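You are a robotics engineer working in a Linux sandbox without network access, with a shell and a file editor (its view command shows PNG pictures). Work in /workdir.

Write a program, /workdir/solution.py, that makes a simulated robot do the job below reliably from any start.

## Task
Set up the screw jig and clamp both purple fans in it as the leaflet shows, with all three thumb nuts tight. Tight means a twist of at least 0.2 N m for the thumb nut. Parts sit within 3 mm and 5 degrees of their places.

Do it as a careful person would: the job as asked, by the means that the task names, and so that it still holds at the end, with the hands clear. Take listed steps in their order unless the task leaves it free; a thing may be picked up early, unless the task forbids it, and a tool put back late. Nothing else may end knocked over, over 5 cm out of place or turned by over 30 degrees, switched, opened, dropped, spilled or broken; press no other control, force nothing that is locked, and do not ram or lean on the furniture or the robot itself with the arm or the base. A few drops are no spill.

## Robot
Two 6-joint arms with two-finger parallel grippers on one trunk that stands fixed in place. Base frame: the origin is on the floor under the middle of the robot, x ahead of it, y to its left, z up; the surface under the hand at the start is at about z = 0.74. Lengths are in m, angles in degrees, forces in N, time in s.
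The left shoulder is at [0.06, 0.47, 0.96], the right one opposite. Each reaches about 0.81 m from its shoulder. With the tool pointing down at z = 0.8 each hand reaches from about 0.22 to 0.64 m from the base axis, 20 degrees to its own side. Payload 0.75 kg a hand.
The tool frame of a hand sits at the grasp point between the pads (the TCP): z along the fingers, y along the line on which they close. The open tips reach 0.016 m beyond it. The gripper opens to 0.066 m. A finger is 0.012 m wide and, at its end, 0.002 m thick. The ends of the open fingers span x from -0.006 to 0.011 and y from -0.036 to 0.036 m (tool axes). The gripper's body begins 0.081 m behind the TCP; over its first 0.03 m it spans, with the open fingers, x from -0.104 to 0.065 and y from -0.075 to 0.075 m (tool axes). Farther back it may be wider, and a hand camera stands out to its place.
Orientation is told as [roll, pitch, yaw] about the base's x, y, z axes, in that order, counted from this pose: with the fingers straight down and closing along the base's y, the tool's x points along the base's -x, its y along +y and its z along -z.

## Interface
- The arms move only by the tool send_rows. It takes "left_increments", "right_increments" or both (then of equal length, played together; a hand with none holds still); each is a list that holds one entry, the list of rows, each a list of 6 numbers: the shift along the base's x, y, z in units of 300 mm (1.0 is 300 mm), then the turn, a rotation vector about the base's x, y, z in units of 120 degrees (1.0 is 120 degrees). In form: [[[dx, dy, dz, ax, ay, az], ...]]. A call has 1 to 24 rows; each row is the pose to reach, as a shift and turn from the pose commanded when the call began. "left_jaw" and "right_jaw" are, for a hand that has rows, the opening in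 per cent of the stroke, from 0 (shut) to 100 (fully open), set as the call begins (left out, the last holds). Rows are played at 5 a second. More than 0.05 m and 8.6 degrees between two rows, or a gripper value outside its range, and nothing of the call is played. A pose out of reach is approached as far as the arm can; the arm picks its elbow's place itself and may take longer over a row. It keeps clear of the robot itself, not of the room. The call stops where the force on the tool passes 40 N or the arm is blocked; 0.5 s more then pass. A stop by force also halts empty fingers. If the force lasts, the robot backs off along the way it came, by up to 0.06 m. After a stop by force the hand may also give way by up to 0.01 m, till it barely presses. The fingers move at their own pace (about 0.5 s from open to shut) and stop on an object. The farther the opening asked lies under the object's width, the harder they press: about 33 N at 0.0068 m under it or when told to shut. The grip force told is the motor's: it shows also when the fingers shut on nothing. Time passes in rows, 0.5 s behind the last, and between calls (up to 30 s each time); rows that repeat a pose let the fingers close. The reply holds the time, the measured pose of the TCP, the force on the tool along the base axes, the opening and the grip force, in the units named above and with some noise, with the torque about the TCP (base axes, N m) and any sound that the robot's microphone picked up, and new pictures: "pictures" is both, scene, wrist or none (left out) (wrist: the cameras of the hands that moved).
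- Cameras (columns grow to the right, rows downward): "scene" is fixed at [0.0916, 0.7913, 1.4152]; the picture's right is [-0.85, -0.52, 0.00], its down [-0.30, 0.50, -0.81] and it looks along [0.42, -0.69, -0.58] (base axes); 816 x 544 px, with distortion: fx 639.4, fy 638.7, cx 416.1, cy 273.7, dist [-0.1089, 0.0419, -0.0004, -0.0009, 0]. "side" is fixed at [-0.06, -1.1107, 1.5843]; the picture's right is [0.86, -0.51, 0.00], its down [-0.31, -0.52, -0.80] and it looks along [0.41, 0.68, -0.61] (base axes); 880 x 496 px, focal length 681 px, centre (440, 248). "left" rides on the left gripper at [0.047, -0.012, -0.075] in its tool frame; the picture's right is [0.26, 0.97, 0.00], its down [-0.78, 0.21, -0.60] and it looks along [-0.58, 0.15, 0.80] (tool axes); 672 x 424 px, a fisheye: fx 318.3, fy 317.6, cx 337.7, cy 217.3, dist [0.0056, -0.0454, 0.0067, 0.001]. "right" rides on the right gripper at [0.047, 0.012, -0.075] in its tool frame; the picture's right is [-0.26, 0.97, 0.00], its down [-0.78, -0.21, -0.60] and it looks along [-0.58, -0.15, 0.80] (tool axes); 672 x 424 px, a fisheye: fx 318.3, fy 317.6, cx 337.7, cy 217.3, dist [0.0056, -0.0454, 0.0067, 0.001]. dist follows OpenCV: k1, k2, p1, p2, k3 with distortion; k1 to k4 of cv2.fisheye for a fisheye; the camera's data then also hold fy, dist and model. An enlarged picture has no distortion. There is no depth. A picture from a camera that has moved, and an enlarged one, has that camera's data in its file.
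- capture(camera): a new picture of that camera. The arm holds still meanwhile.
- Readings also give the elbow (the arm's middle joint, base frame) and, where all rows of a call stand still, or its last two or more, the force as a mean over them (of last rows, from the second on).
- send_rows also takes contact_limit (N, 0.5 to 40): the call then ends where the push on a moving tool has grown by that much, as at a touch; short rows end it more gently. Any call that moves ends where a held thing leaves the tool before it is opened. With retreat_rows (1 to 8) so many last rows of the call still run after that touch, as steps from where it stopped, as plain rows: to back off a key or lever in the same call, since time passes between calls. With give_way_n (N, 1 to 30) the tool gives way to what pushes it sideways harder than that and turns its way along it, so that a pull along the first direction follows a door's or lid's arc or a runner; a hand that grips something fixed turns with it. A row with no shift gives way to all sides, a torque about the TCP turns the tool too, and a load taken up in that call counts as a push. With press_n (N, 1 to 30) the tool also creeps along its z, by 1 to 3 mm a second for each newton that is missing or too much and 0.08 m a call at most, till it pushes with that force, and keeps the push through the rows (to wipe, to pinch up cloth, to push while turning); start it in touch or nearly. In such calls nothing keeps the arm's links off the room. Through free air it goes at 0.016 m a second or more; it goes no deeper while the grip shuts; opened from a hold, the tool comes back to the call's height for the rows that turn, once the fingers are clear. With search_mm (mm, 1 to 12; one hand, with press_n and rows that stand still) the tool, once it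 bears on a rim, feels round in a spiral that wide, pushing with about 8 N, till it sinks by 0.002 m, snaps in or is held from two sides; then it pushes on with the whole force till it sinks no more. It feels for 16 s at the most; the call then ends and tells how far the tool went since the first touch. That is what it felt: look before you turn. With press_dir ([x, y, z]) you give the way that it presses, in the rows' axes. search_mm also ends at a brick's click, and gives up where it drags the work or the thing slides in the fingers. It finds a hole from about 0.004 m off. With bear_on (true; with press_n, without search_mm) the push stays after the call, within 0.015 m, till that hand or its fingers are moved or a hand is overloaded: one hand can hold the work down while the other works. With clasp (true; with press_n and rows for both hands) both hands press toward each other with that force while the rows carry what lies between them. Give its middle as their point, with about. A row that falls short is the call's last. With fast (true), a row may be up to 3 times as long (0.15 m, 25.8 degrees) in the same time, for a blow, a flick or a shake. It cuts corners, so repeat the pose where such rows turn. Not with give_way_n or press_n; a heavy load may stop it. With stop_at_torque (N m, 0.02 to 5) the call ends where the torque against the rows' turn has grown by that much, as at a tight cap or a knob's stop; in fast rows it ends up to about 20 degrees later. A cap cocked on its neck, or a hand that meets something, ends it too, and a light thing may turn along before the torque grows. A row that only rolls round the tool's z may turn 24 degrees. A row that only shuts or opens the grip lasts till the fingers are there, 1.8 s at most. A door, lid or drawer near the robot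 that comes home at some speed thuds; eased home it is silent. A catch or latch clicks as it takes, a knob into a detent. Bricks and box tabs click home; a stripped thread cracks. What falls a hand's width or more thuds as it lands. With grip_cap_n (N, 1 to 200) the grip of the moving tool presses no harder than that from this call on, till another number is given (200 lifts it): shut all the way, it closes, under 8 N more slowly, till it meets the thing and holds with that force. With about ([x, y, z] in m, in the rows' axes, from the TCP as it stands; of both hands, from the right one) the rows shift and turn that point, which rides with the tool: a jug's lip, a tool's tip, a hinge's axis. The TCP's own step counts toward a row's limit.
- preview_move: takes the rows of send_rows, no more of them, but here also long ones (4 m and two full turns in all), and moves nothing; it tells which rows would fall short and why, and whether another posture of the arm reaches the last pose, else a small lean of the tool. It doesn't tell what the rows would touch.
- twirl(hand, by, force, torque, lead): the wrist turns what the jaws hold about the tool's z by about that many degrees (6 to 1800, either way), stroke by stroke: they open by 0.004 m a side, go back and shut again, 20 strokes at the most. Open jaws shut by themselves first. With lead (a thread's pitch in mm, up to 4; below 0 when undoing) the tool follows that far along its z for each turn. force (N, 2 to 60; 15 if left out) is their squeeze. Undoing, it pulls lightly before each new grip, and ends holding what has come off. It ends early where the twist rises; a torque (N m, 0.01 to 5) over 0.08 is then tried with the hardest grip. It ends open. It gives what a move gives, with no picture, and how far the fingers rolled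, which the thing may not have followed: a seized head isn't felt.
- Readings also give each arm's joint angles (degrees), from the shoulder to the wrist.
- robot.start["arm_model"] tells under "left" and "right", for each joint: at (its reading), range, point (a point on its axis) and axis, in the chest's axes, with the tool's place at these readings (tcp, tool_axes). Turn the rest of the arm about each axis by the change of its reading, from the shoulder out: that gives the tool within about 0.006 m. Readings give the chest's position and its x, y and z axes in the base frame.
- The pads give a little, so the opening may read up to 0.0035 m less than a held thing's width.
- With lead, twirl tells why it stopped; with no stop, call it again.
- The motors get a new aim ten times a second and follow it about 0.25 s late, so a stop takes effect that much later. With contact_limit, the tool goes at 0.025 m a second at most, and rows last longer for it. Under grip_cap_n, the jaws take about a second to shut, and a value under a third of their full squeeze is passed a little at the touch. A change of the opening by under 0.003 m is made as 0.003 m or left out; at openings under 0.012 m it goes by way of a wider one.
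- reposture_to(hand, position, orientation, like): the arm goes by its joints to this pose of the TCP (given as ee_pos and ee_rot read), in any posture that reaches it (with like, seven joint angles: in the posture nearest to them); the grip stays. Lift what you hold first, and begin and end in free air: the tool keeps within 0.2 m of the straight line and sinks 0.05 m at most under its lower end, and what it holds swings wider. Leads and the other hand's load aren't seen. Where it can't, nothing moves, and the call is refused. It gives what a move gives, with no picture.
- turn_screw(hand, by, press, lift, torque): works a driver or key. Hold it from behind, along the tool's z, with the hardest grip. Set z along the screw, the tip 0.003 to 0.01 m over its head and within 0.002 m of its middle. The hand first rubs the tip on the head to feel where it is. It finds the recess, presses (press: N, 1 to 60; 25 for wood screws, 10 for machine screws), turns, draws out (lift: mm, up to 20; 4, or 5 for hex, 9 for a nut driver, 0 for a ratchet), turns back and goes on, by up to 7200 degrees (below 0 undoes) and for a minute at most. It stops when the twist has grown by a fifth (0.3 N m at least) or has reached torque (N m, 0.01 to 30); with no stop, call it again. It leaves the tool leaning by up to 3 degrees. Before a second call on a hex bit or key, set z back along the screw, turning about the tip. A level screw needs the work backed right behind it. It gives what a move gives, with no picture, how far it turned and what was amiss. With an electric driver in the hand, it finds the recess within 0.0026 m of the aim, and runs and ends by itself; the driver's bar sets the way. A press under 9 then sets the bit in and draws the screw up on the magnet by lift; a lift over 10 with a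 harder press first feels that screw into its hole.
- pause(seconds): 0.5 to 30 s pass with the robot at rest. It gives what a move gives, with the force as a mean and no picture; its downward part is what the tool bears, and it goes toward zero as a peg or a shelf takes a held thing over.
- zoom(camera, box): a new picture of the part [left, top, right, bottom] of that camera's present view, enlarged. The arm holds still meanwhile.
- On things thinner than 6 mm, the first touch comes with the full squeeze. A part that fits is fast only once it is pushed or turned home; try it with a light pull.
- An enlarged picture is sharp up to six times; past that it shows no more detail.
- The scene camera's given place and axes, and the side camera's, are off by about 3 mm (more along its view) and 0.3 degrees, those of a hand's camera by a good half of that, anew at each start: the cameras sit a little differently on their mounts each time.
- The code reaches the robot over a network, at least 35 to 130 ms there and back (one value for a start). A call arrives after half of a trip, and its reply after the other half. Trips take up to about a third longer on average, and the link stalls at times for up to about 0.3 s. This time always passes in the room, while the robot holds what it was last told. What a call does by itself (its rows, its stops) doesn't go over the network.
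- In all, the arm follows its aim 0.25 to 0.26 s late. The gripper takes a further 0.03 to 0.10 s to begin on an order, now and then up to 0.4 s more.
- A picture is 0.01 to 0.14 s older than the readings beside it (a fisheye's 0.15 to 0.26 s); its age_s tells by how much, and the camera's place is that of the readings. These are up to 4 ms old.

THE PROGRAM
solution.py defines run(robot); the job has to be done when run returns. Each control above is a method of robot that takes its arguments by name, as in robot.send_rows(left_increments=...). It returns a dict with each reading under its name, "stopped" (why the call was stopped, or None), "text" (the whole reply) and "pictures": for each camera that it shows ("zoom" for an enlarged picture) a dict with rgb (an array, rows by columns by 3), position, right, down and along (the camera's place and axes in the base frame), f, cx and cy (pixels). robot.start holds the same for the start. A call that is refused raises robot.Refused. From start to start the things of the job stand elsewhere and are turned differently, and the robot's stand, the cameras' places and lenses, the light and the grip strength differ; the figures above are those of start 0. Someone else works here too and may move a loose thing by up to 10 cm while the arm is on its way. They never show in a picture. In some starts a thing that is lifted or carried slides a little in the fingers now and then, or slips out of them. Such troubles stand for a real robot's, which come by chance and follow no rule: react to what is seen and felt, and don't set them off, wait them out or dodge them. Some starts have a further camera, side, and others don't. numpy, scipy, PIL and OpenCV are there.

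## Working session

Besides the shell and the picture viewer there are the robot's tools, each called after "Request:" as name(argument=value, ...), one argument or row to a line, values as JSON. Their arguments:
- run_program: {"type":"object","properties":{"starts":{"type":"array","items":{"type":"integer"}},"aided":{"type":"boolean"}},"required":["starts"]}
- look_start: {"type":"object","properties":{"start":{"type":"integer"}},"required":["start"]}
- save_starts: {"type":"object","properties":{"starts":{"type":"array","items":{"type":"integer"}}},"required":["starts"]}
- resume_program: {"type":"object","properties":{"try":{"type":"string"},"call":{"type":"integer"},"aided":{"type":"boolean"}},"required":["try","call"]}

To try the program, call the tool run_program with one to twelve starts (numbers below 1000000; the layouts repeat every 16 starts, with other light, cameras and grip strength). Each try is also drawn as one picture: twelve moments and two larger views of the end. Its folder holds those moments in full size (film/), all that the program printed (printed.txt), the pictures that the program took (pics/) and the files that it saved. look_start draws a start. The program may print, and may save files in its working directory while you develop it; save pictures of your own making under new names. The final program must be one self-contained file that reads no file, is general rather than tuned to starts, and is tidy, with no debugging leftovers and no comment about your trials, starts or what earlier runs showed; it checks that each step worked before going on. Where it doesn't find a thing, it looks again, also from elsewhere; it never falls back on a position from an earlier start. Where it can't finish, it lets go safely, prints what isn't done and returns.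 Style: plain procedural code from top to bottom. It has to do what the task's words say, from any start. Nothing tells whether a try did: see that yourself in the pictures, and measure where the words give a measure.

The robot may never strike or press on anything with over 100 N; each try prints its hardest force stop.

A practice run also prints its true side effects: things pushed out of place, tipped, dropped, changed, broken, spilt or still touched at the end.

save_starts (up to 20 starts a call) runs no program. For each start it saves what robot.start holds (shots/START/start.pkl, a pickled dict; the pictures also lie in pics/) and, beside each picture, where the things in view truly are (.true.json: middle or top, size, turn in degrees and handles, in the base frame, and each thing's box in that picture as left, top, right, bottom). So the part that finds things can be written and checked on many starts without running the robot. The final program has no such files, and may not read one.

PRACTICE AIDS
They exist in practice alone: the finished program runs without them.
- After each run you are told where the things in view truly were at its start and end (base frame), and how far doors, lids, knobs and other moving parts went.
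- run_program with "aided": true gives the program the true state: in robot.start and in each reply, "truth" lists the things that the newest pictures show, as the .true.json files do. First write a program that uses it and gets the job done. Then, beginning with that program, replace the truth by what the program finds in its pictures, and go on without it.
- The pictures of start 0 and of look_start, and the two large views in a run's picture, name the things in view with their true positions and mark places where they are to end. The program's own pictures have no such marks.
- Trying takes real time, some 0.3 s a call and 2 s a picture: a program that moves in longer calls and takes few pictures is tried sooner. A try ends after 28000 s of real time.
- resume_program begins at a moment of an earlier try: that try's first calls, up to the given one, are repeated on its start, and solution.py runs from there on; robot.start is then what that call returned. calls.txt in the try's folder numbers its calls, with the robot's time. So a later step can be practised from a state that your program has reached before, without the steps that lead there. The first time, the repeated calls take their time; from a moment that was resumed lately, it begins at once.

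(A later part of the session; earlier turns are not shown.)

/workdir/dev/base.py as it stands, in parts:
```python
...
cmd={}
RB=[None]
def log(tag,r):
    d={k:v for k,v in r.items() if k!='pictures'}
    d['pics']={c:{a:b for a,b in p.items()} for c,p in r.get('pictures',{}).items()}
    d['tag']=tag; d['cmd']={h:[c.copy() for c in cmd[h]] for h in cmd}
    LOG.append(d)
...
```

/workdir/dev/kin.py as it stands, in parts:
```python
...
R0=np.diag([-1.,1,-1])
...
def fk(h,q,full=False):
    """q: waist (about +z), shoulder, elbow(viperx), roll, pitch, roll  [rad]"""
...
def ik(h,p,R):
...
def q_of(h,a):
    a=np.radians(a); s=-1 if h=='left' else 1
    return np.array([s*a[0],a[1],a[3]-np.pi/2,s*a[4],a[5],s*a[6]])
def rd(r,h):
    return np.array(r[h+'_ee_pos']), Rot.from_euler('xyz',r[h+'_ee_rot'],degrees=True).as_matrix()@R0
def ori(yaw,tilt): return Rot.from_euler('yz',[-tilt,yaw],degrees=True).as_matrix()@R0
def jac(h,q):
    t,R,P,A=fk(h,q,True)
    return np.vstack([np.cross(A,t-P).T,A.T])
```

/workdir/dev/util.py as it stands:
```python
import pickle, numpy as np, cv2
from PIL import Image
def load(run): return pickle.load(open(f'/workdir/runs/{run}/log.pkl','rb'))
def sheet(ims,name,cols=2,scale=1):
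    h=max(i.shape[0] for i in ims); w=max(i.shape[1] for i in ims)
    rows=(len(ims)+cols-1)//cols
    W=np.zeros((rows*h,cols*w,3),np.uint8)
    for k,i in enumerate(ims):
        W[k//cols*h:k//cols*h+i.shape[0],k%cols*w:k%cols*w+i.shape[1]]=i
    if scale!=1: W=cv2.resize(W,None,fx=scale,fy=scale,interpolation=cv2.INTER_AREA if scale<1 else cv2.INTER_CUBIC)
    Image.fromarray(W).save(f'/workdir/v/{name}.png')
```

Request:
run_program(
  starts=[0,3],
  aided=true,
)

```text
start 0: the program ran to its end; ended at 164 s after 179 calls; force stops 0; side effects: none; picture: runs/006_start0/film.png
truly, at the start (base frame, m): jig plate middle [0.495, 0.0, 0.781], turned -90.0 degrees; locating pin middle [0.548, 0.468, 0.76], turned 149.0 degrees; guide bush middle [0.34, 0.17, 0.75], turned 151.0 degrees; locating pin middle [0.314, 0.029, 0.76], turned -155.0 degrees; guide bush middle [0.425, 0.279, 0.75], turned 39.0 degrees; locating pin middle [0.593, 0.438, 0.76], turned 56.0 degrees; guide bush middle [0.302, 0.292, 0.75], turned 91.0 degrees; locating pin middle [0.342, 0.08, 0.76], turned -16.0 degrees; guide bush middle [0.422, 0.181, 0.75], turned -6.0 degrees; handle saddle middle [0.311, -0.113, 0.749], turned 21.0 degrees; purple hand fan middle [0.56, 0.241, 0.761], turned -91.0 degrees; spacer sleeve middle [0.39, -0.437, 0.756], turned -13.0 degrees; handle saddle middle [0.347, -0.495, 0.749], turned 120.0 degrees; purple hand fan middle [0.55, 0.36, 0.761], turned -90.0 degrees; spacer sleeve middle [0.546, -0.443, 0.756], turned 153.0 degrees; tail stop middle [0.449, -0.306, 0.75], turned -5.0 degrees
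truly, at the end (base frame, m): jig plate middle [0.495, 0.0, 0.781], turned -90.0 degrees; locating pin middle [0.548, 0.468, 0.76], turned 149.0 degrees; guide bush middle [0.34, 0.17, 0.75], turned 151.0 degrees; locating pin middle [0.314, 0.029, 0.76], turned -155.0 degrees; guide bush middle [0.425, 0.279, 0.75], turned 39.0 degrees; locating pin middle [0.593, 0.438, 0.76], turned 56.0 degrees; guide bush middle [0.302, 0.292, 0.75], turned 91.0 degrees; locating pin middle [0.342, 0.08, 0.76], turned -16.0 degrees; guide bush middle [0.422, 0.181, 0.75], turned -6.0 degrees; handle saddle middle [0.311, -0.113, 0.749], turned 21.0 degrees; purple hand fan middle [0.56, 0.241, 0.761], turned -91.0 degrees; spacer sleeve middle [0.39, -0.437, 0.756], turned -13.0 degrees; handle saddle middle [0.347, -0.495, 0.749], turned 120.0 degrees; purple hand fan middle [0.55, 0.36, 0.761], turned -90.0 degrees; spacer sleeve middle [0.546, -0.443, 0.756], turned 153.0 degrees; tail stop middle [0.449, -0.306, 0.75], turned -5.0 degrees
clock: 1.9
left_ee_pos: [0.498, 0.1494, 0.918]
left_ee_rot: [-0.3, -24.4, -39.6]
left_ft_force: [1.8, -0.3, 2.1]
left_wrist_torque: [0.1, 0.13, 0.05]
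left_grip_width: 0.066
left_gripper_force: 0.1
left_joint angles: [35.5, 24.9, 0.0, 86.0, 2.8, 44.9, -5.8]
left_elbow: [0.207, 0.3651, 1.207]
right_ee_pos: [0.3388, -0.2454, 1.0705]
right_ee_rot: [-0.4, 0.4, 0.0]
right_ft_force: [0.1, -0.8, 0.1]
right_wrist_torque: [0.06, -0.01, 0.0]
right_grip_width: 0.066
right_gripper_force: 0.1
right_joint angles: [38.8, 0.1, 0.0, 87.9, 0.0, 92.6, 38.8]
right_elbow: [0.1071, -0.4318, 1.2599]
chest position: [-0.0, -0.0001, 0.96]
chest axes: [[1.0, 0.0, 0.0], [0.0, 1.0, 0.0], [0.0, 0.0, 1.0]]
clock: 3.3
left_ee_pos: [0.4981, 0.1494, 0.9177]
left_ee_rot: [-0.2, -24.4, -39.6]
left_ft_force: [1.0, -0.8, 2.0]
left_wrist_torque: [0.07, 0.12, 0.03]
left_grip_width: 0.066
left_gripper_force: 0.0
left_joint angles: [35.5, 24.9, 0.0, 86.1, 2.8, 44.8, -5.8]
left_elbow: [0.207, 0.3651, 1.207]
right_ee_pos: [0.3991, -0.3491, 0.8999]
right_ee_rot: [0.0, 0.2, 20.0]
right_ft_force: [0.6, 0.7, 2.2]
right_wrist_torque: [-0.09, 0.17, -0.01]
right_grip_width: 0.066
right_gripper_force: 0.1
right_joint angles: [19.6, 8.0, 0.0, 111.9, 0.0, 60.4, -0.5]
right_elbow: [0.1551, -0.436, 1.2492]
chest position: [-0.0, -0.0001, 0.96]
chest axes: [[1.0, 0.0, 0.0], [0.0, 1.0, 0.0], [0.0, 0.0, 1.0]]
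real 1798316470.8114345 160.2864465713501

start 3: the program ran to its end; ended at 143 s after 179 calls; force stops 0; side effects: none; picture: runs/006_start3/film.png
truly, at the start (base frame, m): jig plate middle [0.56, -0.054, 0.781], turned -90.0 degrees; locating pin middle [0.411, 0.399, 0.76], turned 179.0 degrees; guide bush middle [0.477, 0.34, 0.75], turned -114.0 degrees; locating pin middle [0.479, 0.117, 0.76], turned -95.0 degrees; guide bush middle [0.393, 0.129, 0.75], turned 4.0 degrees; locating pin middle [0.355, 0.167, 0.76], turned 65.0 degrees; guide bush middle [0.471, 0.151, 0.75], turned 34.0 degrees; locating pin middle [0.391, 0.081, 0.76], turned -166.0 degrees; guide bush middle [0.476, 0.236, 0.75], turned -119.0 degrees; handle saddle middle [0.543, -0.3, 0.749], turned 171.0 degrees; purple hand fan middle [0.6, 0.185, 0.761], turned -90.0 degrees; spacer sleeve middle [0.392, -0.402, 0.756], turned -46.0 degrees; handle saddle middle [0.435, -0.312, 0.749], turned 24.0 degrees; purple hand fan middle [0.616, 0.353, 0.761], turned -62.0 degrees; spacer sleeve middle [0.544, -0.511, 0.756], turned -63.0 degrees; tail stop middle [0.615, -0.378, 0.75], turned -175.0 degrees
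truly, at the end (base frame, m): jig plate middle [0.56, -0.054, 0.781], turned -90.0 degrees; locating pin middle [0.411, 0.399, 0.76], turned 179.0 degrees; guide bush middle [0.477, 0.34, 0.75], turned -114.0 degrees; locating pin middle [0.479, 0.117, 0.76], turned -95.0 degrees; guide bush middle [0.393, 0.129, 0.75], turned 4.0 degrees; locating pin middle [0.355, 0.167, 0.76], turned 65.0 degrees; guide bush middle [0.471, 0.151, 0.75], turned 34.0 degrees; locating pin middle [0.391, 0.081, 0.76], turned -166.0 degrees; guide bush middle [0.476, 0.236, 0.75], turned -119.0 degrees; handle saddle middle [0.543, -0.3, 0.749], turned 171.0 degrees; purple hand fan middle [0.6, 0.185, 0.761], turned -90.0 degrees; spacer sleeve middle [0.392, -0.402, 0.756], turned -46.0 degrees; handle saddle middle [0.435, -0.312, 0.749], turned 24.0 degrees; purple hand fan middle [0.616, 0.353, 0.761], turned -62.0 degrees; spacer sleeve middle [0.544, -0.511, 0.756], turned -63.0 degrees; tail stop middle [0.615, -0.378, 0.75], turned -175.0 degrees
clock: 1.9
left_ee_pos: [0.4989, 0.1499, 0.9179]
left_ee_rot: [0.1, -24.3, -40.0]
left_ft_force: [0.9, -1.3, 3.1]
left_wrist_torque: [0.1, 0.07, 0.01]
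left_grip_width: 0.0661
left_gripper_force: 0.1
left_joint angles: [35.4, 25.1, 0.0, 85.7, 2.5, 45.0, -6.0]
left_elbow: [0.2081, 0.365, 1.206]
right_ee_pos: [0.3151, -0.162, 1.0983]
right_ee_rot: [-0.7, 0.4, 0.1]
right_ft_force: [1.7, 0.3, 0.7]
right_wrist_torque: [-0.04, -0.02, -0.01]
right_grip_width: 0.0661
right_gripper_force: 0.0
right_joint angles: [50.4, 9.3, 0.0, 70.8, -0.1, 100.7, 50.3]
right_elbow: [0.1279, -0.3872, 1.2462]
chest position: [-0.0, 0.0001, 0.9599]
chest axes: [[1.0, 0.0, 0.0], [0.0, 1.0, 0.0], [0.0, 0.0, 1.0]]
clock: 3.4
left_ee_pos: [0.499, 0.1501, 0.9167]
left_ee_rot: [0.0, -24.2, -40.0]
left_ft_force: [0.4, -0.5, 1.9]
left_wrist_torque: [0.11, 0.07, -0.01]
left_grip_width: 0.0661
left_gripper_force: 0.0
left_joint angles: [35.4, 25.1, 0.0, 85.8, 2.6, 44.9, -6.0]
left_elbow: [0.2081, 0.365, 1.206]
right_ee_pos: [0.3993, -0.3485, 0.8957]
right_ee_rot: [-0.2, 1.2, 19.8]
right_ft_force: [3.3, 0.8, 1.5]
right_wrist_torque: [-0.01, 0.12, -0.02]
right_grip_width: 0.0661
right_gripper_force: 0.1
right_joint angles: [19.8, 9.0, 0.0, 111.4, -0.2, 60.9, 0.0]
right_elbow: [0.1591, -0.4339, 1.247]
chest position: [-0.0, 0.0001, 0.9599]
chest axes: [[1.0, 0.0, 0.0], [0.0, 1.0, 0.0], [0.0, 0.0, 1.0]]
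real 1798316470.806459 147.2332408428192
```

```bash
cd /workdir; cat >> dev/util.py <<'EOF'
def plot(series,w=520,h=300,title='',dots=False):
    im=np.full((h,w,3),255,np.uint8); cols=[(200,0,0),(0,0,220),(0,150,0),(200,120,0),(150,0,150),(0,150,150)]
    xs=np.concatenate([s[0] for s in series]); ys=np.concatenate([s[1] for s in series])
    x0,x1,y0,y1=xs.min(),xs.max()+1e-9,ys.min(),ys.max()+1e-9
    f=lambda x,y:np.c_[45+(np.array(x)-x0)/(x1-x0)*(w-55),h-20-(np.array(y)-y0)/(y1-y0)*(h-40)].astype(np.int32)
    for v in np.linspace(y0,y1,5):
        p=f([x0,x1],[v,v]); cv2.line(im,tuple(map(int,p[0])),tuple(map(int,p[1])),(225,225,225)); cv2.putText(im,'%.2f'%v,(0,int(p[0][1])),0,0.38,(0,0,0))
    cv2.putText(im,'%.2f'%x0,(40,h-4),0,0.38,(0,0,0)); cv2.putText(im,'%.2f'%x1,(w-45,h-4),0,0.38,(0,0,0)); cv2.putText(im,title,(60,12),0,0.45,(0,0,0))
    for k,s in enumerate(series):
        P=f(s[0],s[1])
        if not dots: cv2.polylines(im,[P],False,cols[k%6],1,cv2.LINE_AA)
        for p in P: cv2.circle(im,tuple(map(int,p)),2 if dots else 1,cols[k%6],-1)
    return im
EOF
cat >> dev/kin.py <<'EOF'
def qread(r,h):
    q=q_of(h,r[h+'_joint angles']); p,R=rd(r,h)
    t,Q,P,A=fk(h,q,True); J=jac(h,q)
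    Je=np.zeros((3,6)); Je[:,:2]=np.cross(A[:2],P[2]-P[:2]).T
    a=np.radians(0.04)
    M=np.vstack([J[:3]/1e-4,J[3:]/a,Je/1e-4,np.eye(6)/a])
    y=np.r_[(p-t)/1e-4,Rot.from_matrix(R@Q.T).as_rotvec()/a,(r[h+'_elbow']-P[2])/1e-4,np.zeros(6)]
    return q+np.linalg.lstsq(M,y,rcond=None)[0]
EOF
cat > dev/m5.py <<'EOF'
import sys,time; sys.path.insert(0,'dev')
from util import *
for f in ('kin','cam','vis0'): exec(open(f'dev/{f}.py').read())
np.set_printoptions(precision=2,suppress=True,linewidth=200)
ims=[]
for h in ('left','right'):
  S=[]
  for run in ('006_start0','006_start3'):
    L=[d for d in load(run) if d['tag'][0]=='tri']
    c=np.degrees([ik(h,*d['cmd'][h]) for d in L]); q=np.degrees([qread(d,h) for d in L]); S.append((c,q))
    print(np.mean([fk(h,qread(d,h))[0]-rd(d,h)[0] for d in L],0)*1000,np.std([fk(h,qread(d,h))[0]-rd(d,h)[0] for d in L],0)*1000)
  for j in range(6): ims.append(plot([(c[:,j],q[:,j]-c[:,j]) for c,q in S],title=f'{h} j{j} err vs cmd'))
sheet(ims,'a',3)
EOF
python3 dev/m5.py
```

```text
[ 0.06 -0.03 -0.05] [0.08 0.09 0.1 ]
[ 0.06 -0.04 -0.04] [0.09 0.09 0.09]
[ 0.04  0.   -0.06] [0.07 0.06 0.1 ]
[ 0.03 -0.   -0.05] [0.07 0.07 0.09]
```

View /workdir/v/a.png

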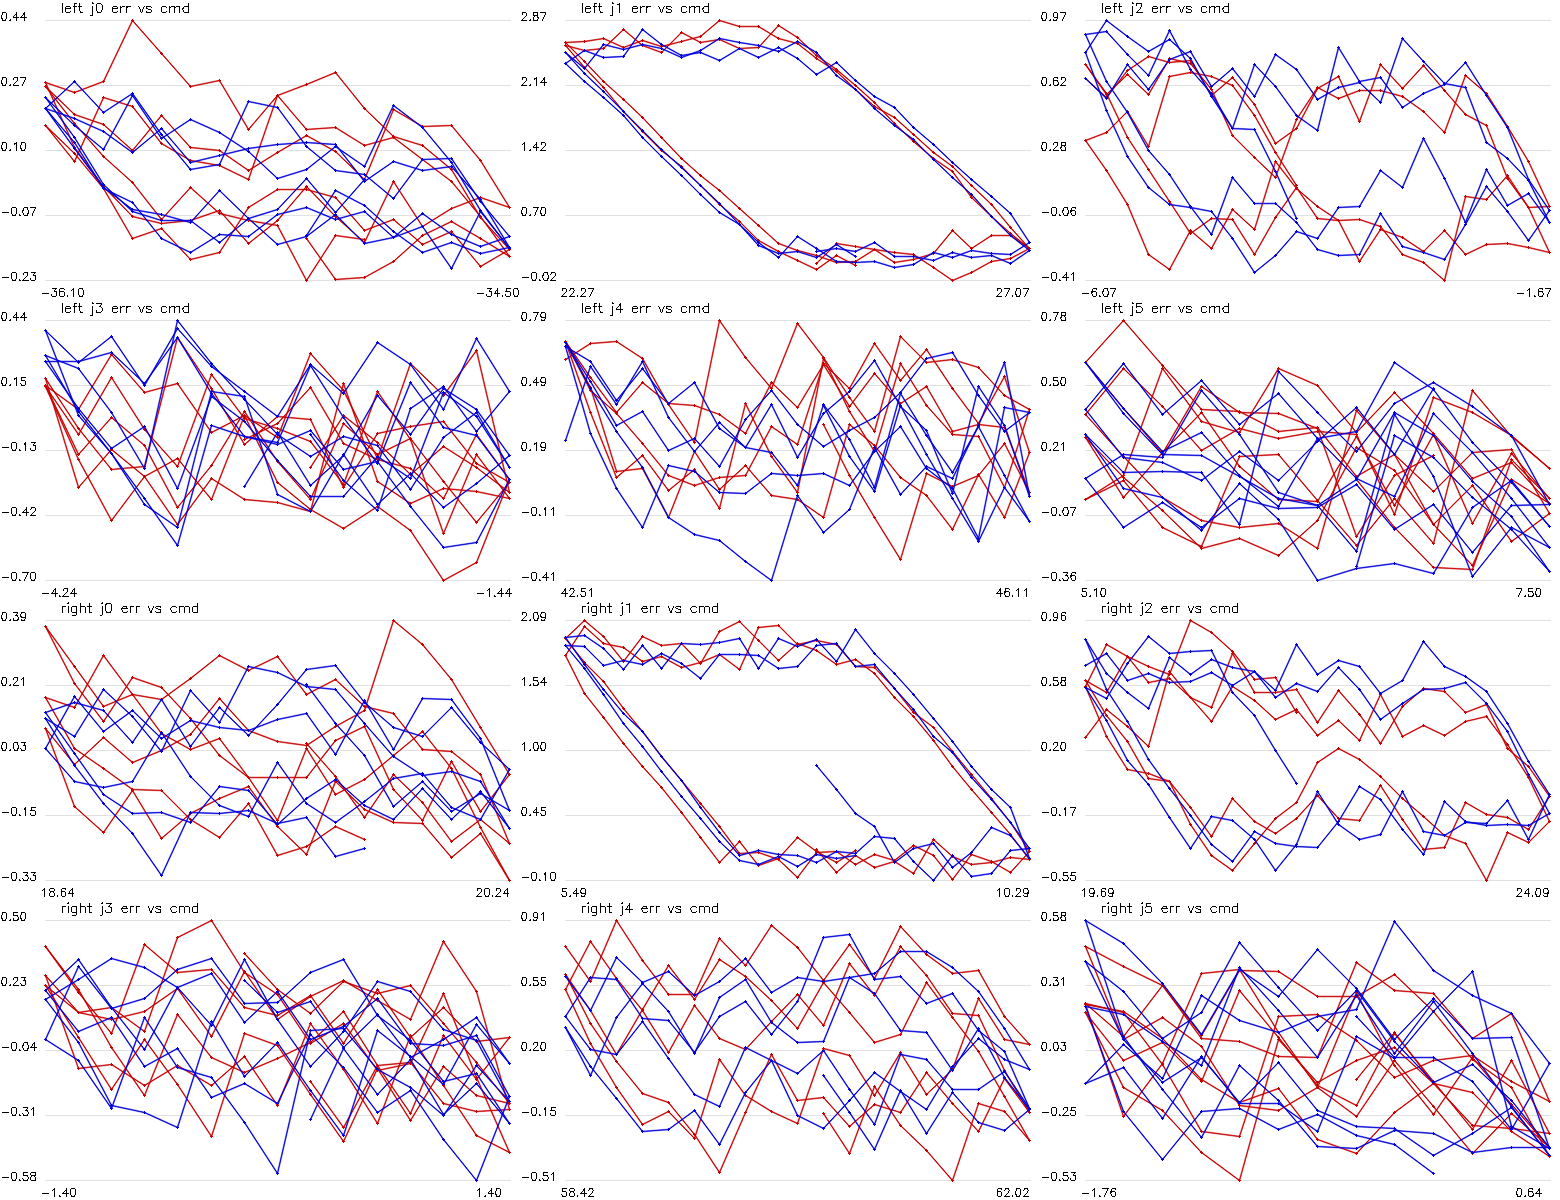

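```bash
cd /workdir; cat > dev/m6.py <<'EOF'
import sys,time; sys.path.insert(0,'dev')
from util import *
for f in ('kin','cam','vis0'): exec(open(f'dev/{f}.py').read())
np.set_printoptions(precision=2,suppress=True,linewidth=200,floatmode='fixed')
L=load('006_start0'); h='left'
pc=pq=None
for i,d in enumerate(L):
    if d['tag'][1]!='both': continue
    c=np.degrees(ik(h,*d['cmd'][h])); q=np.degrees(qread(d,h))
    if pc is not None and (20<i<42 or 100<i<128):
        p,R=rd(d,h)
        print(d['tag'][0][:3],'dc',(c-pc).round(1),'dq',q-pq,'e',q-c,'%.1f'%d['clock'])
    pc,pq=c,q
EOF
python3 dev/m6.py | sed 's/  */ /g'
```

```text
tri dc [-0.10 -0.20 0.20 -0.20 -0.20 0.20] dq [-0.09 -0.01 0.09 -0.03 -0.08 0.02] e [ 0.07 1.79 -0.14 0.29 0.50 0.09] 19.9
tri dc [-0.10 -0.20 0.20 -0.20 -0.20 0.20] dq [-0.06 -0.08 0.56 -0.44 -0.44 0.05] e [ 0.12 1.91 0.22 0.05 0.26 -0.06] 20.7
tri dc [-0.10 -0.20 0.20 -0.20 -0.20 0.20] dq [-0.00 -0.02 0.06 -0.10 -0.11 0.04] e [ 0.21 2.09 0.08 0.15 0.35 -0.22] 21.6
tri dc [-0.10 -0.20 0.20 0.20 -0.20 0.20] dq [-0.08 0.00 0.10 -0.10 -0.16 0.24] e [ 0.24 2.29 -0.02 -0.15 0.39 -0.18] 22.5
tri dc [-0.10 -0.20 0.20 0.20 -0.20 0.20] dq [-0.26 -0.05 0.13 0.36 -0.19 0.13] e [ 0.07 2.44 -0.09 0.01 0.41 -0.25] 23.6
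tri dc [-0.10 -0.20 0.20 0.20 -0.20 0.20] dq [-0.01 -0.04 0.20 0.08 -0.10 0.35] e [ 0.16 2.61 -0.09 -0.11 0.50 -0.10] 24.4
tri dc [ 0.10 -0.20 0.20 0.20 -0.20 0.20] dq [ 0.03 -0.14 0.16 -0.07 -0.34 0.52] e [ 0.09 2.66 -0.12 -0.38 0.36 0.22] 25.3
tri dc [ 0.10 -0.20 0.20 0.20 -0.20 0.20] dq [ 0.01 -0.07 0.05 0.39 -0.04 0.10] e [ 0.00 2.80 -0.27 -0.20 0.52 0.12] 26.1
tri dc [ 0.10 -0.20 0.20 0.20 -0.20 0.20] dq [-0.03 -0.20 0.16 0.43 -0.04 -0.03] e [-0.13 2.79 -0.31 0.04 0.69 -0.11] 26.9
tri dc [ 0.10 -0.20 0.20 0.20 0.20 0.20] dq [ 0.12 -0.13 0.11 -0.02 -0.01 0.02] e [-0.10 2.87 -0.41 -0.18 0.48 -0.30] 27.8
tri dc [ 0.10 -0.20 0.20 0.20 0.20 0.20] dq [ 0.02 -0.38 0.64 0.03 -0.19 0.58] e [-0.18 2.69 0.04 -0.35 0.09 0.08] 28.6
tri dc [ 0.10 -0.20 0.20 0.20 0.20 0.20] dq [ 0.12 -0.26 0.18 0.53 0.21 0.09] e [-0.16 2.63 0.02 -0.02 0.10 -0.03] 29.5
tri dc [ 0.10 -0.20 0.20 0.20 0.20 -0.20] dq [ 0.22 -0.25 0.33 0.07 -0.02 -0.02] e [-0.05 2.57 0.15 -0.15 -0.12 0.16] 30.3
tri dc [ 0.10 -0.20 0.20 0.20 0.20 -0.20] dq [ 0.15 -0.13 0.03 0.27 0.50 -0.27] e [-0.00 2.64 -0.03 -0.08 0.18 0.09] 31.2
tri dc [ 0.10 -0.20 0.20 0.20 0.20 -0.20] dq [ 0.10 -0.28 0.21 0.01 0.02 -0.00] e [-0.00 2.56 -0.02 -0.27 0.00 0.28] 32.0
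tri dc [ 0.10 -0.20 -0.20 0.20 0.20 -0.20] dq [ 0.08 -0.11 0.04 0.02 0.31 -0.02] e [-0.02 2.66 0.22 -0.45 0.12 0.46] 32.9
tri dc [ 0.10 -0.20 -0.20 0.20 0.20 -0.20] dq [ 0.02 -0.23 -0.01 0.37 0.06 -0.38] e [-0.11 2.63 0.41 -0.27 -0.02 0.29] 33.8
tri dc [ 0.10 -0.20 -0.20 -0.20 0.20 -0.20] dq [ 0.13 -0.22 -0.03 -0.12 0.18 0.01] e [-0.08 2.61 0.58 -0.19 -0.04 0.49] 34.7
tri dc [ 0.10 0.20 -0.20 -0.20 0.20 -0.20] dq [ 0.03 -0.01 -0.10 -0.01 0.12 -0.12] e [-0.14 2.40 0.68 -0.01 -0.12 0.57] 35.5
tri dc [ 0.10 0.20 -0.20 -0.20 0.20 -0.20] dq [ 0.14 -0.02 -0.50 -0.22 0.63 -0.48] e [-0.11 2.19 0.37 -0.03 0.31 0.29] 36.5
tri dc [ 0.10 0.20 -0.20 -0.20 0.20 -0.20] dq [ 0.01 0.00 -0.09 -0.23 0.10 -0.15] e [-0.20 1.99 0.49 -0.06 0.21 0.34] 37.3
tri dc [ 0.10 0.20 -0.20 -0.20 -0.20 0.20] dq [ 0.09 0.09 -0.09 -0.27 -0.27 0.29] e [-0.13 0.14 0.66 -0.08 0.60 0.19] 89.3
pau dc [0.00 0.00 0.00 0.00 0.00 0.00] dq [ 0.04 0.12 -0.34 -0.01 0.00 0.01] e [-0.09 0.26 0.32 -0.09 0.61 0.20] 92.0
pau dc [0.00 0.00 0.00 0.00 0.00 0.00] dq [ 0.02 0.03 -0.08 -0.00 -0.02 -0.04] e [-0.07 0.29 0.24 -0.09 0.58 0.17] 94.6
pau dc [0.00 0.00 0.00 0.00 0.00 0.00] dq [ 0.03 0.02 -0.04 0.00 0.02 0.01] e [-0.04 0.31 0.21 -0.09 0.60 0.18] 97.2
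rnd dc [-0.10 -1.30 0.50 -1.30 2.70 0.60] dq [ 0.02 -0.00 0.38 -1.18 2.17 0.89] e [ 0.07 1.64 0.04 -0.03 0.04 0.43] 98.2
sam dc [0.00 0.00 0.00 0.00 0.00 0.00] dq [ 0.00 -0.01 0.02 0.01 0.05 -0.00] e [ 0.07 1.64 0.06 -0.02 0.08 0.43] 99.0
rnd dc [-0.00 1.50 1.80 2.80 0.00 -2.70] dq [ 0.07 -0.02 1.74 2.05 -0.04 -2.17] e [ 0.19 0.15 -0.00 -0.72 0.03 0.99] 99.9
rnd dc [ 0.40 -2.20 0.70 -2.30 0.10 1.60] dq [ 0.40 0.02 0.27 -1.65 0.12 1.18] e [ 0.18 2.40 -0.40 -0.09 0.01 0.55] 100.7
rnd dc [-0.90 1.20 -2.50 -0.20 -0.60 0.30] dq [-0.55 -0.02 -1.46 -0.34 -0.10 0.32] e [ 0.52 1.13 0.66 -0.28 0.49 0.55] 101.6
rnd dc [ 0.50 -0.10 3.50 2.60 0.00 0.00] dq [ 0.17 0.01 2.64 2.25 -0.11 -0.02] e [ 0.18 1.26 -0.19 -0.60 0.34 0.52] 102.4
sam dc [0.00 0.00 0.00 0.00 0.00 0.00] dq [ 0.02 -0.01 0.25 0.11 -0.10 -0.02] e [ 0.21 1.25 0.07 -0.49 0.24 0.50] 103.3
rnd dc [ 0.10 0.00 -3.10 -0.80 -0.50 -1.00] dq [ 0.08 0.01 -2.35 -0.52 -0.19 -0.88] e [ 0.17 1.24 0.82 -0.23 0.53 0.64] 104.1
rnd dc [-0.30 1.60 2.90 -1.10 0.10 0.00] dq [-0.10 0.49 1.64 -0.90 -0.02 -0.26] e [ 0.39 0.14 -0.42 -0.03 0.37 0.35] 105.0
rnd dc [ 0.20 -1.80 -2.00 1.60 -1.00 0.90] dq [-0.05 -0.00 -0.59 1.37 -1.16 0.51] e [ 0.17 1.90 0.95 -0.26 0.24 -0.05] 105.9
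rnd dc [-0.80 1.60 1.40 -2.00 1.90 -1.70] dq [-0.44 0.30 -0.02 -1.98 2.07 -0.63] e [ 0.55 0.62 -0.49 -0.29 0.36 1.02] 106.8
sam dc [0.00 0.00 0.00 0.00 0.00 0.00] dq [-0.03 0.02 0.02 -0.10 0.03 -0.03] e [ 0.52 0.64 -0.47 -0.39 0.40 0.99] 107.6
rnd dc [ 0.40 -2.20 -1.20 1.70 -1.90 -0.00] dq [-0.02 0.00 -0.73 1.58 -1.54 -0.40] e [ 0.10 2.82 0.01 -0.48 0.79 0.61] 108.4
rnd dc [ 0.10 0.20 -1.30 -0.60 0.20 1.90] dq [ 0.01 -0.01 -0.70 -0.20 -0.55 1.26] e [-0.00 2.66 0.60 -0.03 0.04 0.01] 109.3
rnd dc [-0.30 2.40 1.00 -1.40 1.00 0.80] dq [-0.01 0.24 -0.14 -1.60 0.96 0.93] e [ 0.31 0.52 -0.52 -0.20 0.01 0.18] 110.1
rnd dc [ 0.40 0.00 0.50 1.00 -0.00 0.20] dq [0.19 0.16 0.74 0.59 0.13 0.61] e [ 0.12 0.64 -0.27 -0.57 0.17 0.58] 111.2
sam dc [0.00 0.00 0.00 0.00 0.00 0.00] dq [ 0.01 0.01 0.01 0.04 0.08 -0.01] e [ 0.13 0.65 -0.27 -0.52 0.24 0.57] 112.0
rnd dc [ 0.80 -1.60 0.90 0.20 -0.30 -0.60] dq [ 0.56 0.01 0.90 0.64 -0.12 -1.06] e [-0.13 2.24 -0.30 -0.10 0.39 0.14] 112.9
rnd dc [-0.90 0.90 -0.20 1.30 -1.20 -0.20] dq [-0.46 -0.02 0.24 0.85 -1.36 -0.06] e [ 0.27 1.34 0.10 -0.55 0.27 0.25] 113.8
rnd dc [ 0.80 0.70 -2.50 -0.20 2.60 0.70] dq [ 0.59 0.02 -1.68 0.02 1.94 0.64] e [ 0.04 0.62 0.94 -0.33 -0.39 0.21] 114.7
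rnd dc [-1.20 0.00 3.20 -0.10 -1.50 -2.20] dq [-0.96 -0.08 1.76 -0.04 -0.50 -1.91] e [ 0.33 0.53 -0.45 -0.24 0.61 0.48] 115.5
sam dc [0.00 0.00 0.00 0.00 0.00 0.00] dq [-0.06 0.06 0.09 0.06 -0.07 -0.10] e [ 0.27 0.58 -0.37 -0.18 0.54 0.38] 116.4
rnd dc [ 1.00 -0.20 -2.20 -0.90 -0.10 2.10] dq [ 0.39 0.03 -1.32 -0.33 -0.18 1.20] e [-0.39 0.77 0.56 0.34 0.47 -0.52] 117.2
```

```bash
cd /workdir; cat > dev/m7.py <<'EOF'
import sys,time; sys.path.insert(0,'dev')
from util import *
for f in ('kin','cam','vis0'): exec(open(f'dev/{f}.py').read())
np.set_printoptions(precision=2,suppress=True,linewidth=200,floatmode='fixed')
ims=[]
for h in ('left','right'):
  S=[]
  for run in ('006_start0','006_start3'):
    L=[d for d in load(run) if d['tag'][0]=='tri']
    c=np.degrees([ik(h,*d['cmd'][h]) for d in L]); q=np.degrees([qread(d,h) for d in L]); S.append((c,q))
  r=[np.diff(q-c,axis=0) for c,q in S]
  print([round(np.corrcoef(r[0][:,j],r[1][:,j])[0,1],2) for j in range(6)])
  print(np.corrcoef(r[0].T))
  if h=='left':
   for j in range(6): ims.append(plot([(c[:,j],q[:,j]) for c,q in S],title=f'{h} j{j} q vs cmd'))
   for j in (0,2,3,4,5): ims.append(plot([(np.arange(len(c)),q[:,j]) for c,q in S]+[(np.arange(len(c)),c[:,j])],title=f'{h} j{j} q vs t'))
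sheet(ims,'a',3)
EOF
python3 dev/m7.py
```

```text
[np.float64(0.11), np.float64(0.72), np.float64(0.35), np.float64(0.18), np.float64(-0.09), np.float64(0.09)]
[[ 1.00 -0.05 -0.03 -0.46  0.09  0.34]
 [-0.05  1.00 -0.19  0.05  0.11 -0.06]
 [-0.03 -0.19  1.00 -0.00 -0.50  0.05]
 [-0.46  0.05 -0.00  1.00 -0.05 -0.67]
 [ 0.09  0.11 -0.50 -0.05  1.00  0.04]
 [ 0.34 -0.06  0.05 -0.67  0.04  1.00]]
[np.float64(0.2), np.float64(0.57), np.float64(0.39), np.float64(0.12), np.float64(0.2), np.float64(0.26)]
[[ 1.00  0.01 -0.08 -0.55  0.16  0.60]
 [ 0.01  1.00 -0.40  0.11  0.34 -0.11]
 [-0.08 -0.40  1.00  0.09 -0.51 -0.00]
 [-0.55  0.11  0.09  1.00 -0.21 -0.59]
 [ 0.16  0.34 -0.51 -0.21  1.00  0.07]
 [ 0.60 -0.11 -0.00 -0.59  0.07  1.00]]
```

View /workdir/v/a.png

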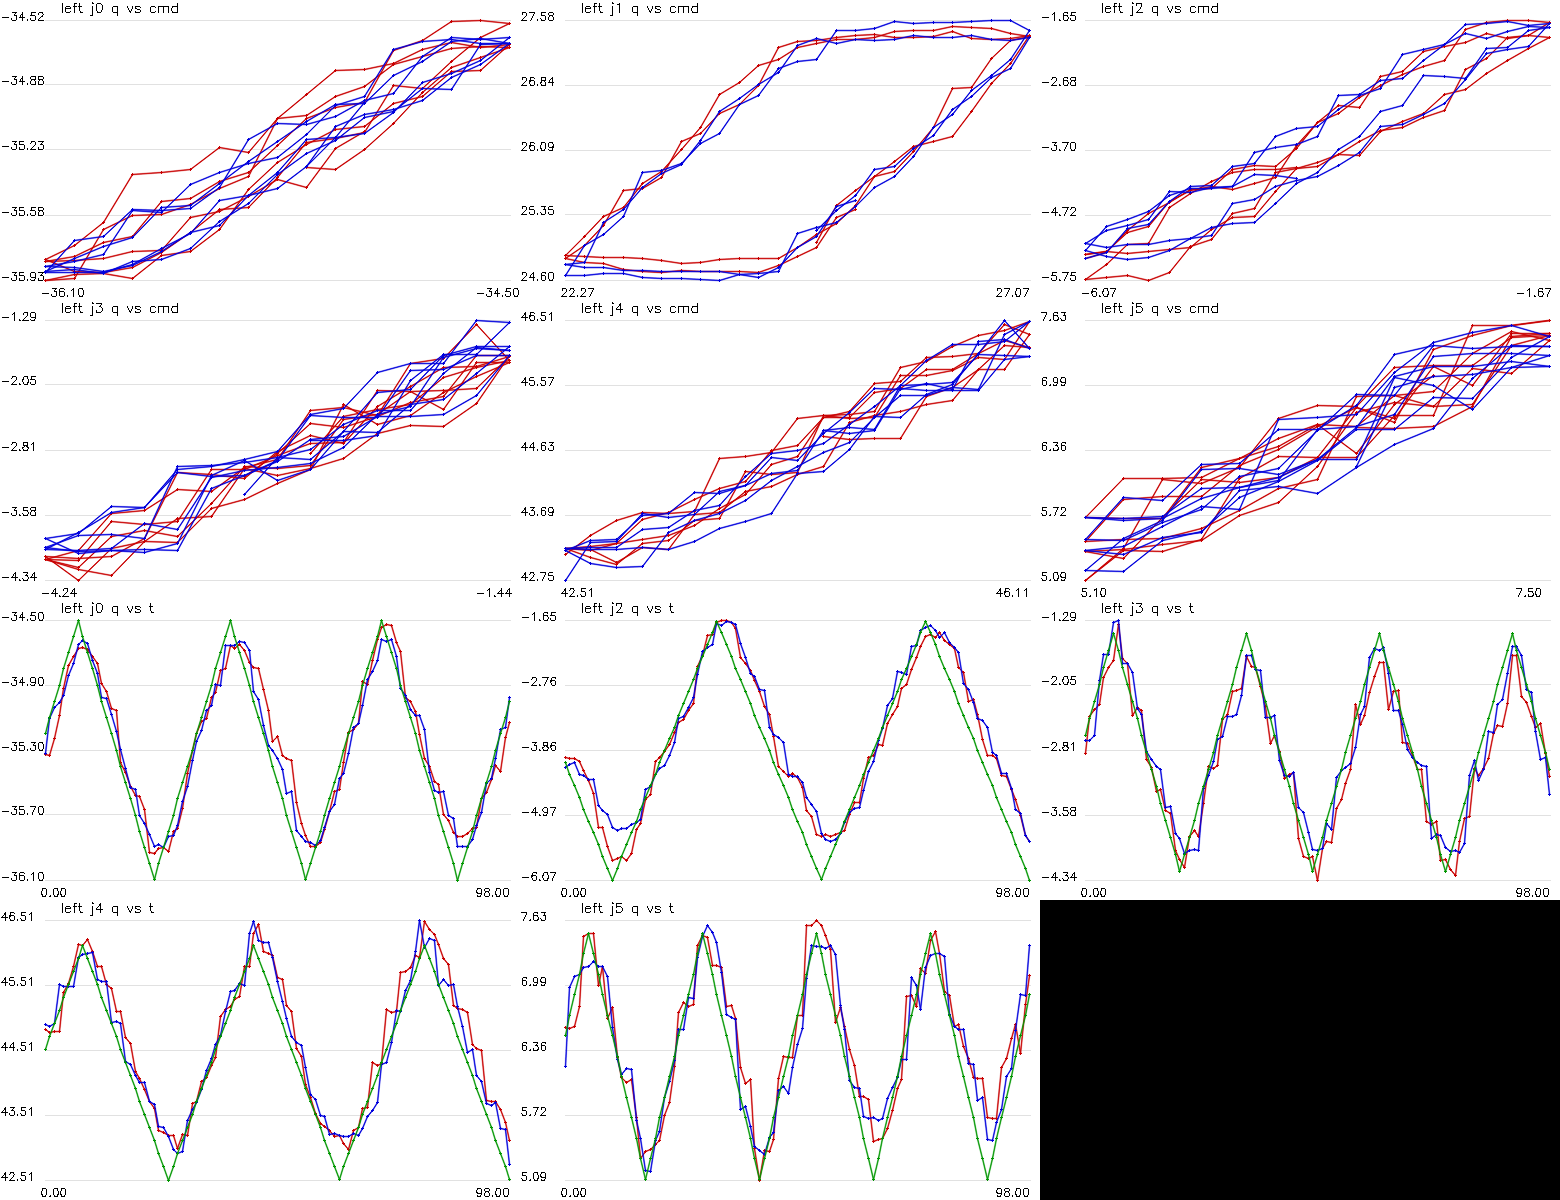

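```bash
cd /workdir; cat > dev/e5.py <<'EOF'
def rows2(rows,tag,**kw):
    rr=[list(np.array(r[:3])/300)+list(np.array(r[3:])/120) for r in rows]
    r=RB[0].send_rows(left_increments=[rr],right_increments=[rr],**kw)
    for h in cmd: cmd[h]=[cmd[h][0]+np.array(rows[-1][:3])/1000,Rot.from_rotvec(rows[-1][3:],degrees=True).as_matrix()@cmd[h][1]]
    log((tag,'both'),r)
    if r['stopped']: print(r['text'])
def job(robot):
    for h,p,yaw,tilt in (('left',[0.5,0.25,0.95],-30,25),('right',[0.40,-0.35,0.95],20,0)):
        R=ori(yaw,tilt); e=Rot.from_matrix(R@R0.T).as_euler('xyz',degrees=True)
        r=robot.reposture_to(hand=h,position=p,orientation=list(e)); cmd[h]=[np.array(p),R]; log(('rep',h),r)
    Y=np.array([0,1.,0,0,0,0]); Z=np.array([0,0,1.,0,0,0])
    for k in range(14): rows2([Y*0.01*(-1)**k],'A')
    for k in range(14): rows2([Y*0.2*(-1)**k],'A2')
    for k in range(14): rows2([Y*8*(-1)**k],'B')
    for k in range(14): rows2([Y*8*(-1)**k]*5,'C')
    for k in range(14): rows2([Y*(i+1)*(-1)**k for i in range(8)],'D')
    for k in range(14): rows2([Y*8*(-1)**k],'E',contact_limit=30)
    for k in range(14): rows2([Y*s*(-1)**k for s in (7,7.9,7.99,8,8.001,8.002)],'F')
    for k in range(30): rows2([-Z*0.3],'G')
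    for k in range(6): rows2([Z*0]*4,'H')
EOF
cat dev/kin.py dev/cam.py dev/base.py dev/e5.py > solution.py
```

```text
(no output)
```

Request:
run_program(
  starts=[0],
  aided=true,
)

```text
start 0: the program ran to its end; ended at 168 s after 136 calls; force stops 0; side effects: none; picture: runs/007_start0/film.png
truly, at the start (base frame, m): jig plate middle [0.495, 0.0, 0.781], turned -90.0 degrees; locating pin middle [0.548, 0.468, 0.76], turned 149.0 degrees; guide bush middle [0.34, 0.17, 0.75], turned 151.0 degrees; locating pin middle [0.314, 0.029, 0.76], turned -155.0 degrees; guide bush middle [0.425, 0.279, 0.75], turned 39.0 degrees; locating pin middle [0.593, 0.438, 0.76], turned 56.0 degrees; guide bush middle [0.302, 0.292, 0.75], turned 91.0 degrees; locating pin middle [0.342, 0.08, 0.76], turned -16.0 degrees; guide bush middle [0.422, 0.181, 0.75], turned -6.0 degrees; handle saddle middle [0.311, -0.113, 0.749], turned 21.0 degrees; purple hand fan middle [0.56, 0.241, 0.761], turned -91.0 degrees; spacer sleeve middle [0.39, -0.437, 0.756], turned -13.0 degrees; handle saddle middle [0.347, -0.495, 0.749], turned 120.0 degrees; purple hand fan middle [0.55, 0.36, 0.761], turned -90.0 degrees; spacer sleeve middle [0.546, -0.443, 0.756], turned 153.0 degrees; tail stop middle [0.449, -0.306, 0.75], turned -5.0 degrees
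truly, at the end (base frame, m): jig plate middle [0.495, 0.0, 0.781], turned -90.0 degrees; locating pin middle [0.548, 0.468, 0.76], turned 149.0 degrees; guide bush middle [0.34, 0.17, 0.75], turned 151.0 degrees; locating pin middle [0.314, 0.029, 0.76], turned -155.0 degrees; guide bush middle [0.425, 0.279, 0.75], turned 39.0 degrees; locating pin middle [0.593, 0.438, 0.76], turned 56.0 degrees; guide bush middle [0.302, 0.292, 0.75], turned 91.0 degrees; locating pin middle [0.342, 0.08, 0.76], turned -16.0 degrees; guide bush middle [0.422, 0.181, 0.75], turned -6.0 degrees; handle saddle middle [0.311, -0.113, 0.749], turned 21.0 degrees; purple hand fan middle [0.56, 0.241, 0.761], turned -91.0 degrees; spacer sleeve middle [0.39, -0.437, 0.756], turned -13.0 degrees; handle saddle middle [0.347, -0.495, 0.749], turned 120.0 degrees; purple hand fan middle [0.55, 0.36, 0.761], turned -90.0 degrees; spacer sleeve middle [0.546, -0.443, 0.756], turned 153.0 degrees; tail stop middle [0.449, -0.306, 0.75], turned -5.0 degrees
real 1798316750.58364 143.366774559021
```

```bash
cd /workdir; cat > dev/m8.py <<'EOF'
import sys,time; sys.path.insert(0,'dev')
from util import *
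for f in ('kin','cam','vis0'): exec(open(f'dev/{f}.py').read())
np.set_printoptions(precision=2,suppress=True,linewidth=200,floatmode='fixed')
L=load('007_start0')
for tag in ('A','A2','B','C','D','E','F','G','H'):
  for h in ('left','right'):
    D=[d for d in L if d['tag'][0]==tag]
    P=np.array([np.r_[(rd(d,h)[0]-d['cmd'][h][0])*1000,Rot.from_matrix(rd(d,h)[1]@d['cmd'][h][1].T).as_rotvec(degrees=True)] for d in D])
    print(tag,h,'std of diff2/1.41',np.std(P[3:]-P[1:-2],0)/1.41,'dt %.2f'%np.mean(np.diff([d['clock'] for d in D])))
    if tag in ('A','G') and h=='left': print(P[:14,:3].T)
EOF
python3 dev/m8.py
```

```text
A left std of diff2/1.41 [0.06 0.07 0.11 0.02 0.03 0.03] dt 0.85
[[ -2.20  -2.30  -2.40  -2.40  -2.50  -2.50  -2.60  -2.70  -2.70  -2.70  -2.70  -2.60  -2.60  -2.60]
 [ -0.21  -0.10  -0.01   0.10   0.19   0.20   0.49   0.60   0.59   0.70   0.69   0.80   0.89   0.90]
 [-20.10 -20.10 -20.00 -19.90 -19.80 -19.70 -19.90 -19.80 -19.70 -19.60 -19.50 -19.20 -19.10 -19.00]]
A right std of diff2/1.41 [0.06 0.04 0.11 0.03 0.03 0.00] dt 0.85
A2 left std of diff2/1.41 [0.14 0.12 0.05 0.03 0.03 0.03] dt 0.85
A2 right std of diff2/1.41 [0.07 0.09 0.05 0.01 0.02 0.03] dt 0.85
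B left std of diff2/1.41 [0.45 0.46 0.49 0.03 0.08 0.04] dt 0.86
B right std of diff2/1.41 [0.25 0.49 0.19 0.01 0.02 0.00] dt 0.86
C left std of diff2/1.41 [0.86 0.61 1.13 0.07 0.12 0.03] dt 1.65
C right std of diff2/1.41 [0.59 0.61 0.53 0.03 0.09 0.00] dt 1.65
D left std of diff2/1.41 [0.46 0.26 0.65 0.02 0.08 0.01] dt 2.26
D right std of diff2/1.41 [0.35 0.31 0.22 0.02 0.04 0.00] dt 2.26
E left std of diff2/1.41 [0.67 0.46 0.53 0.05 0.09 0.03] dt 0.97
E right std of diff2/1.41 [0.41 0.47 0.31 0.02 0.06 0.03] dt 0.97
F left std of diff2/1.41 [0.79 0.46 0.90 0.07 0.12 0.00] dt 1.85
F right std of diff2/1.41 [0.20 0.35 0.19 0.01 0.03 0.00] dt 1.85
G left std of diff2/1.41 [0.17 0.12 0.15 0.03 0.06 0.02] dt 0.85
[[-2.10 -2.10 -2.10 -2.10 -2.00 -2.00 -2.00 -1.90 -2.00 -2.00 -1.40 -1.50 -1.50 -1.10]
 [ 1.70  1.60  1.60  1.60  1.50  1.60  1.60  1.60  1.60  1.60  1.20  1.20  1.20  1.00]
 [-8.60 -8.20 -7.90 -7.70 -7.40 -7.20 -7.00 -6.80 -6.70 -6.50 -6.00 -5.90 -5.70 -5.40]]
G right std of diff2/1.41 [0.28 0.13 0.32 0.03 0.07 0.00] dt 0.85
H left std of diff2/1.41 [0.09 0.00 0.03 0.00 0.00 0.00] dt 1.44
H right std of diff2/1.41 [0.03 0.06 0.09 0.00 0.00 0.00] dt 1.44
```

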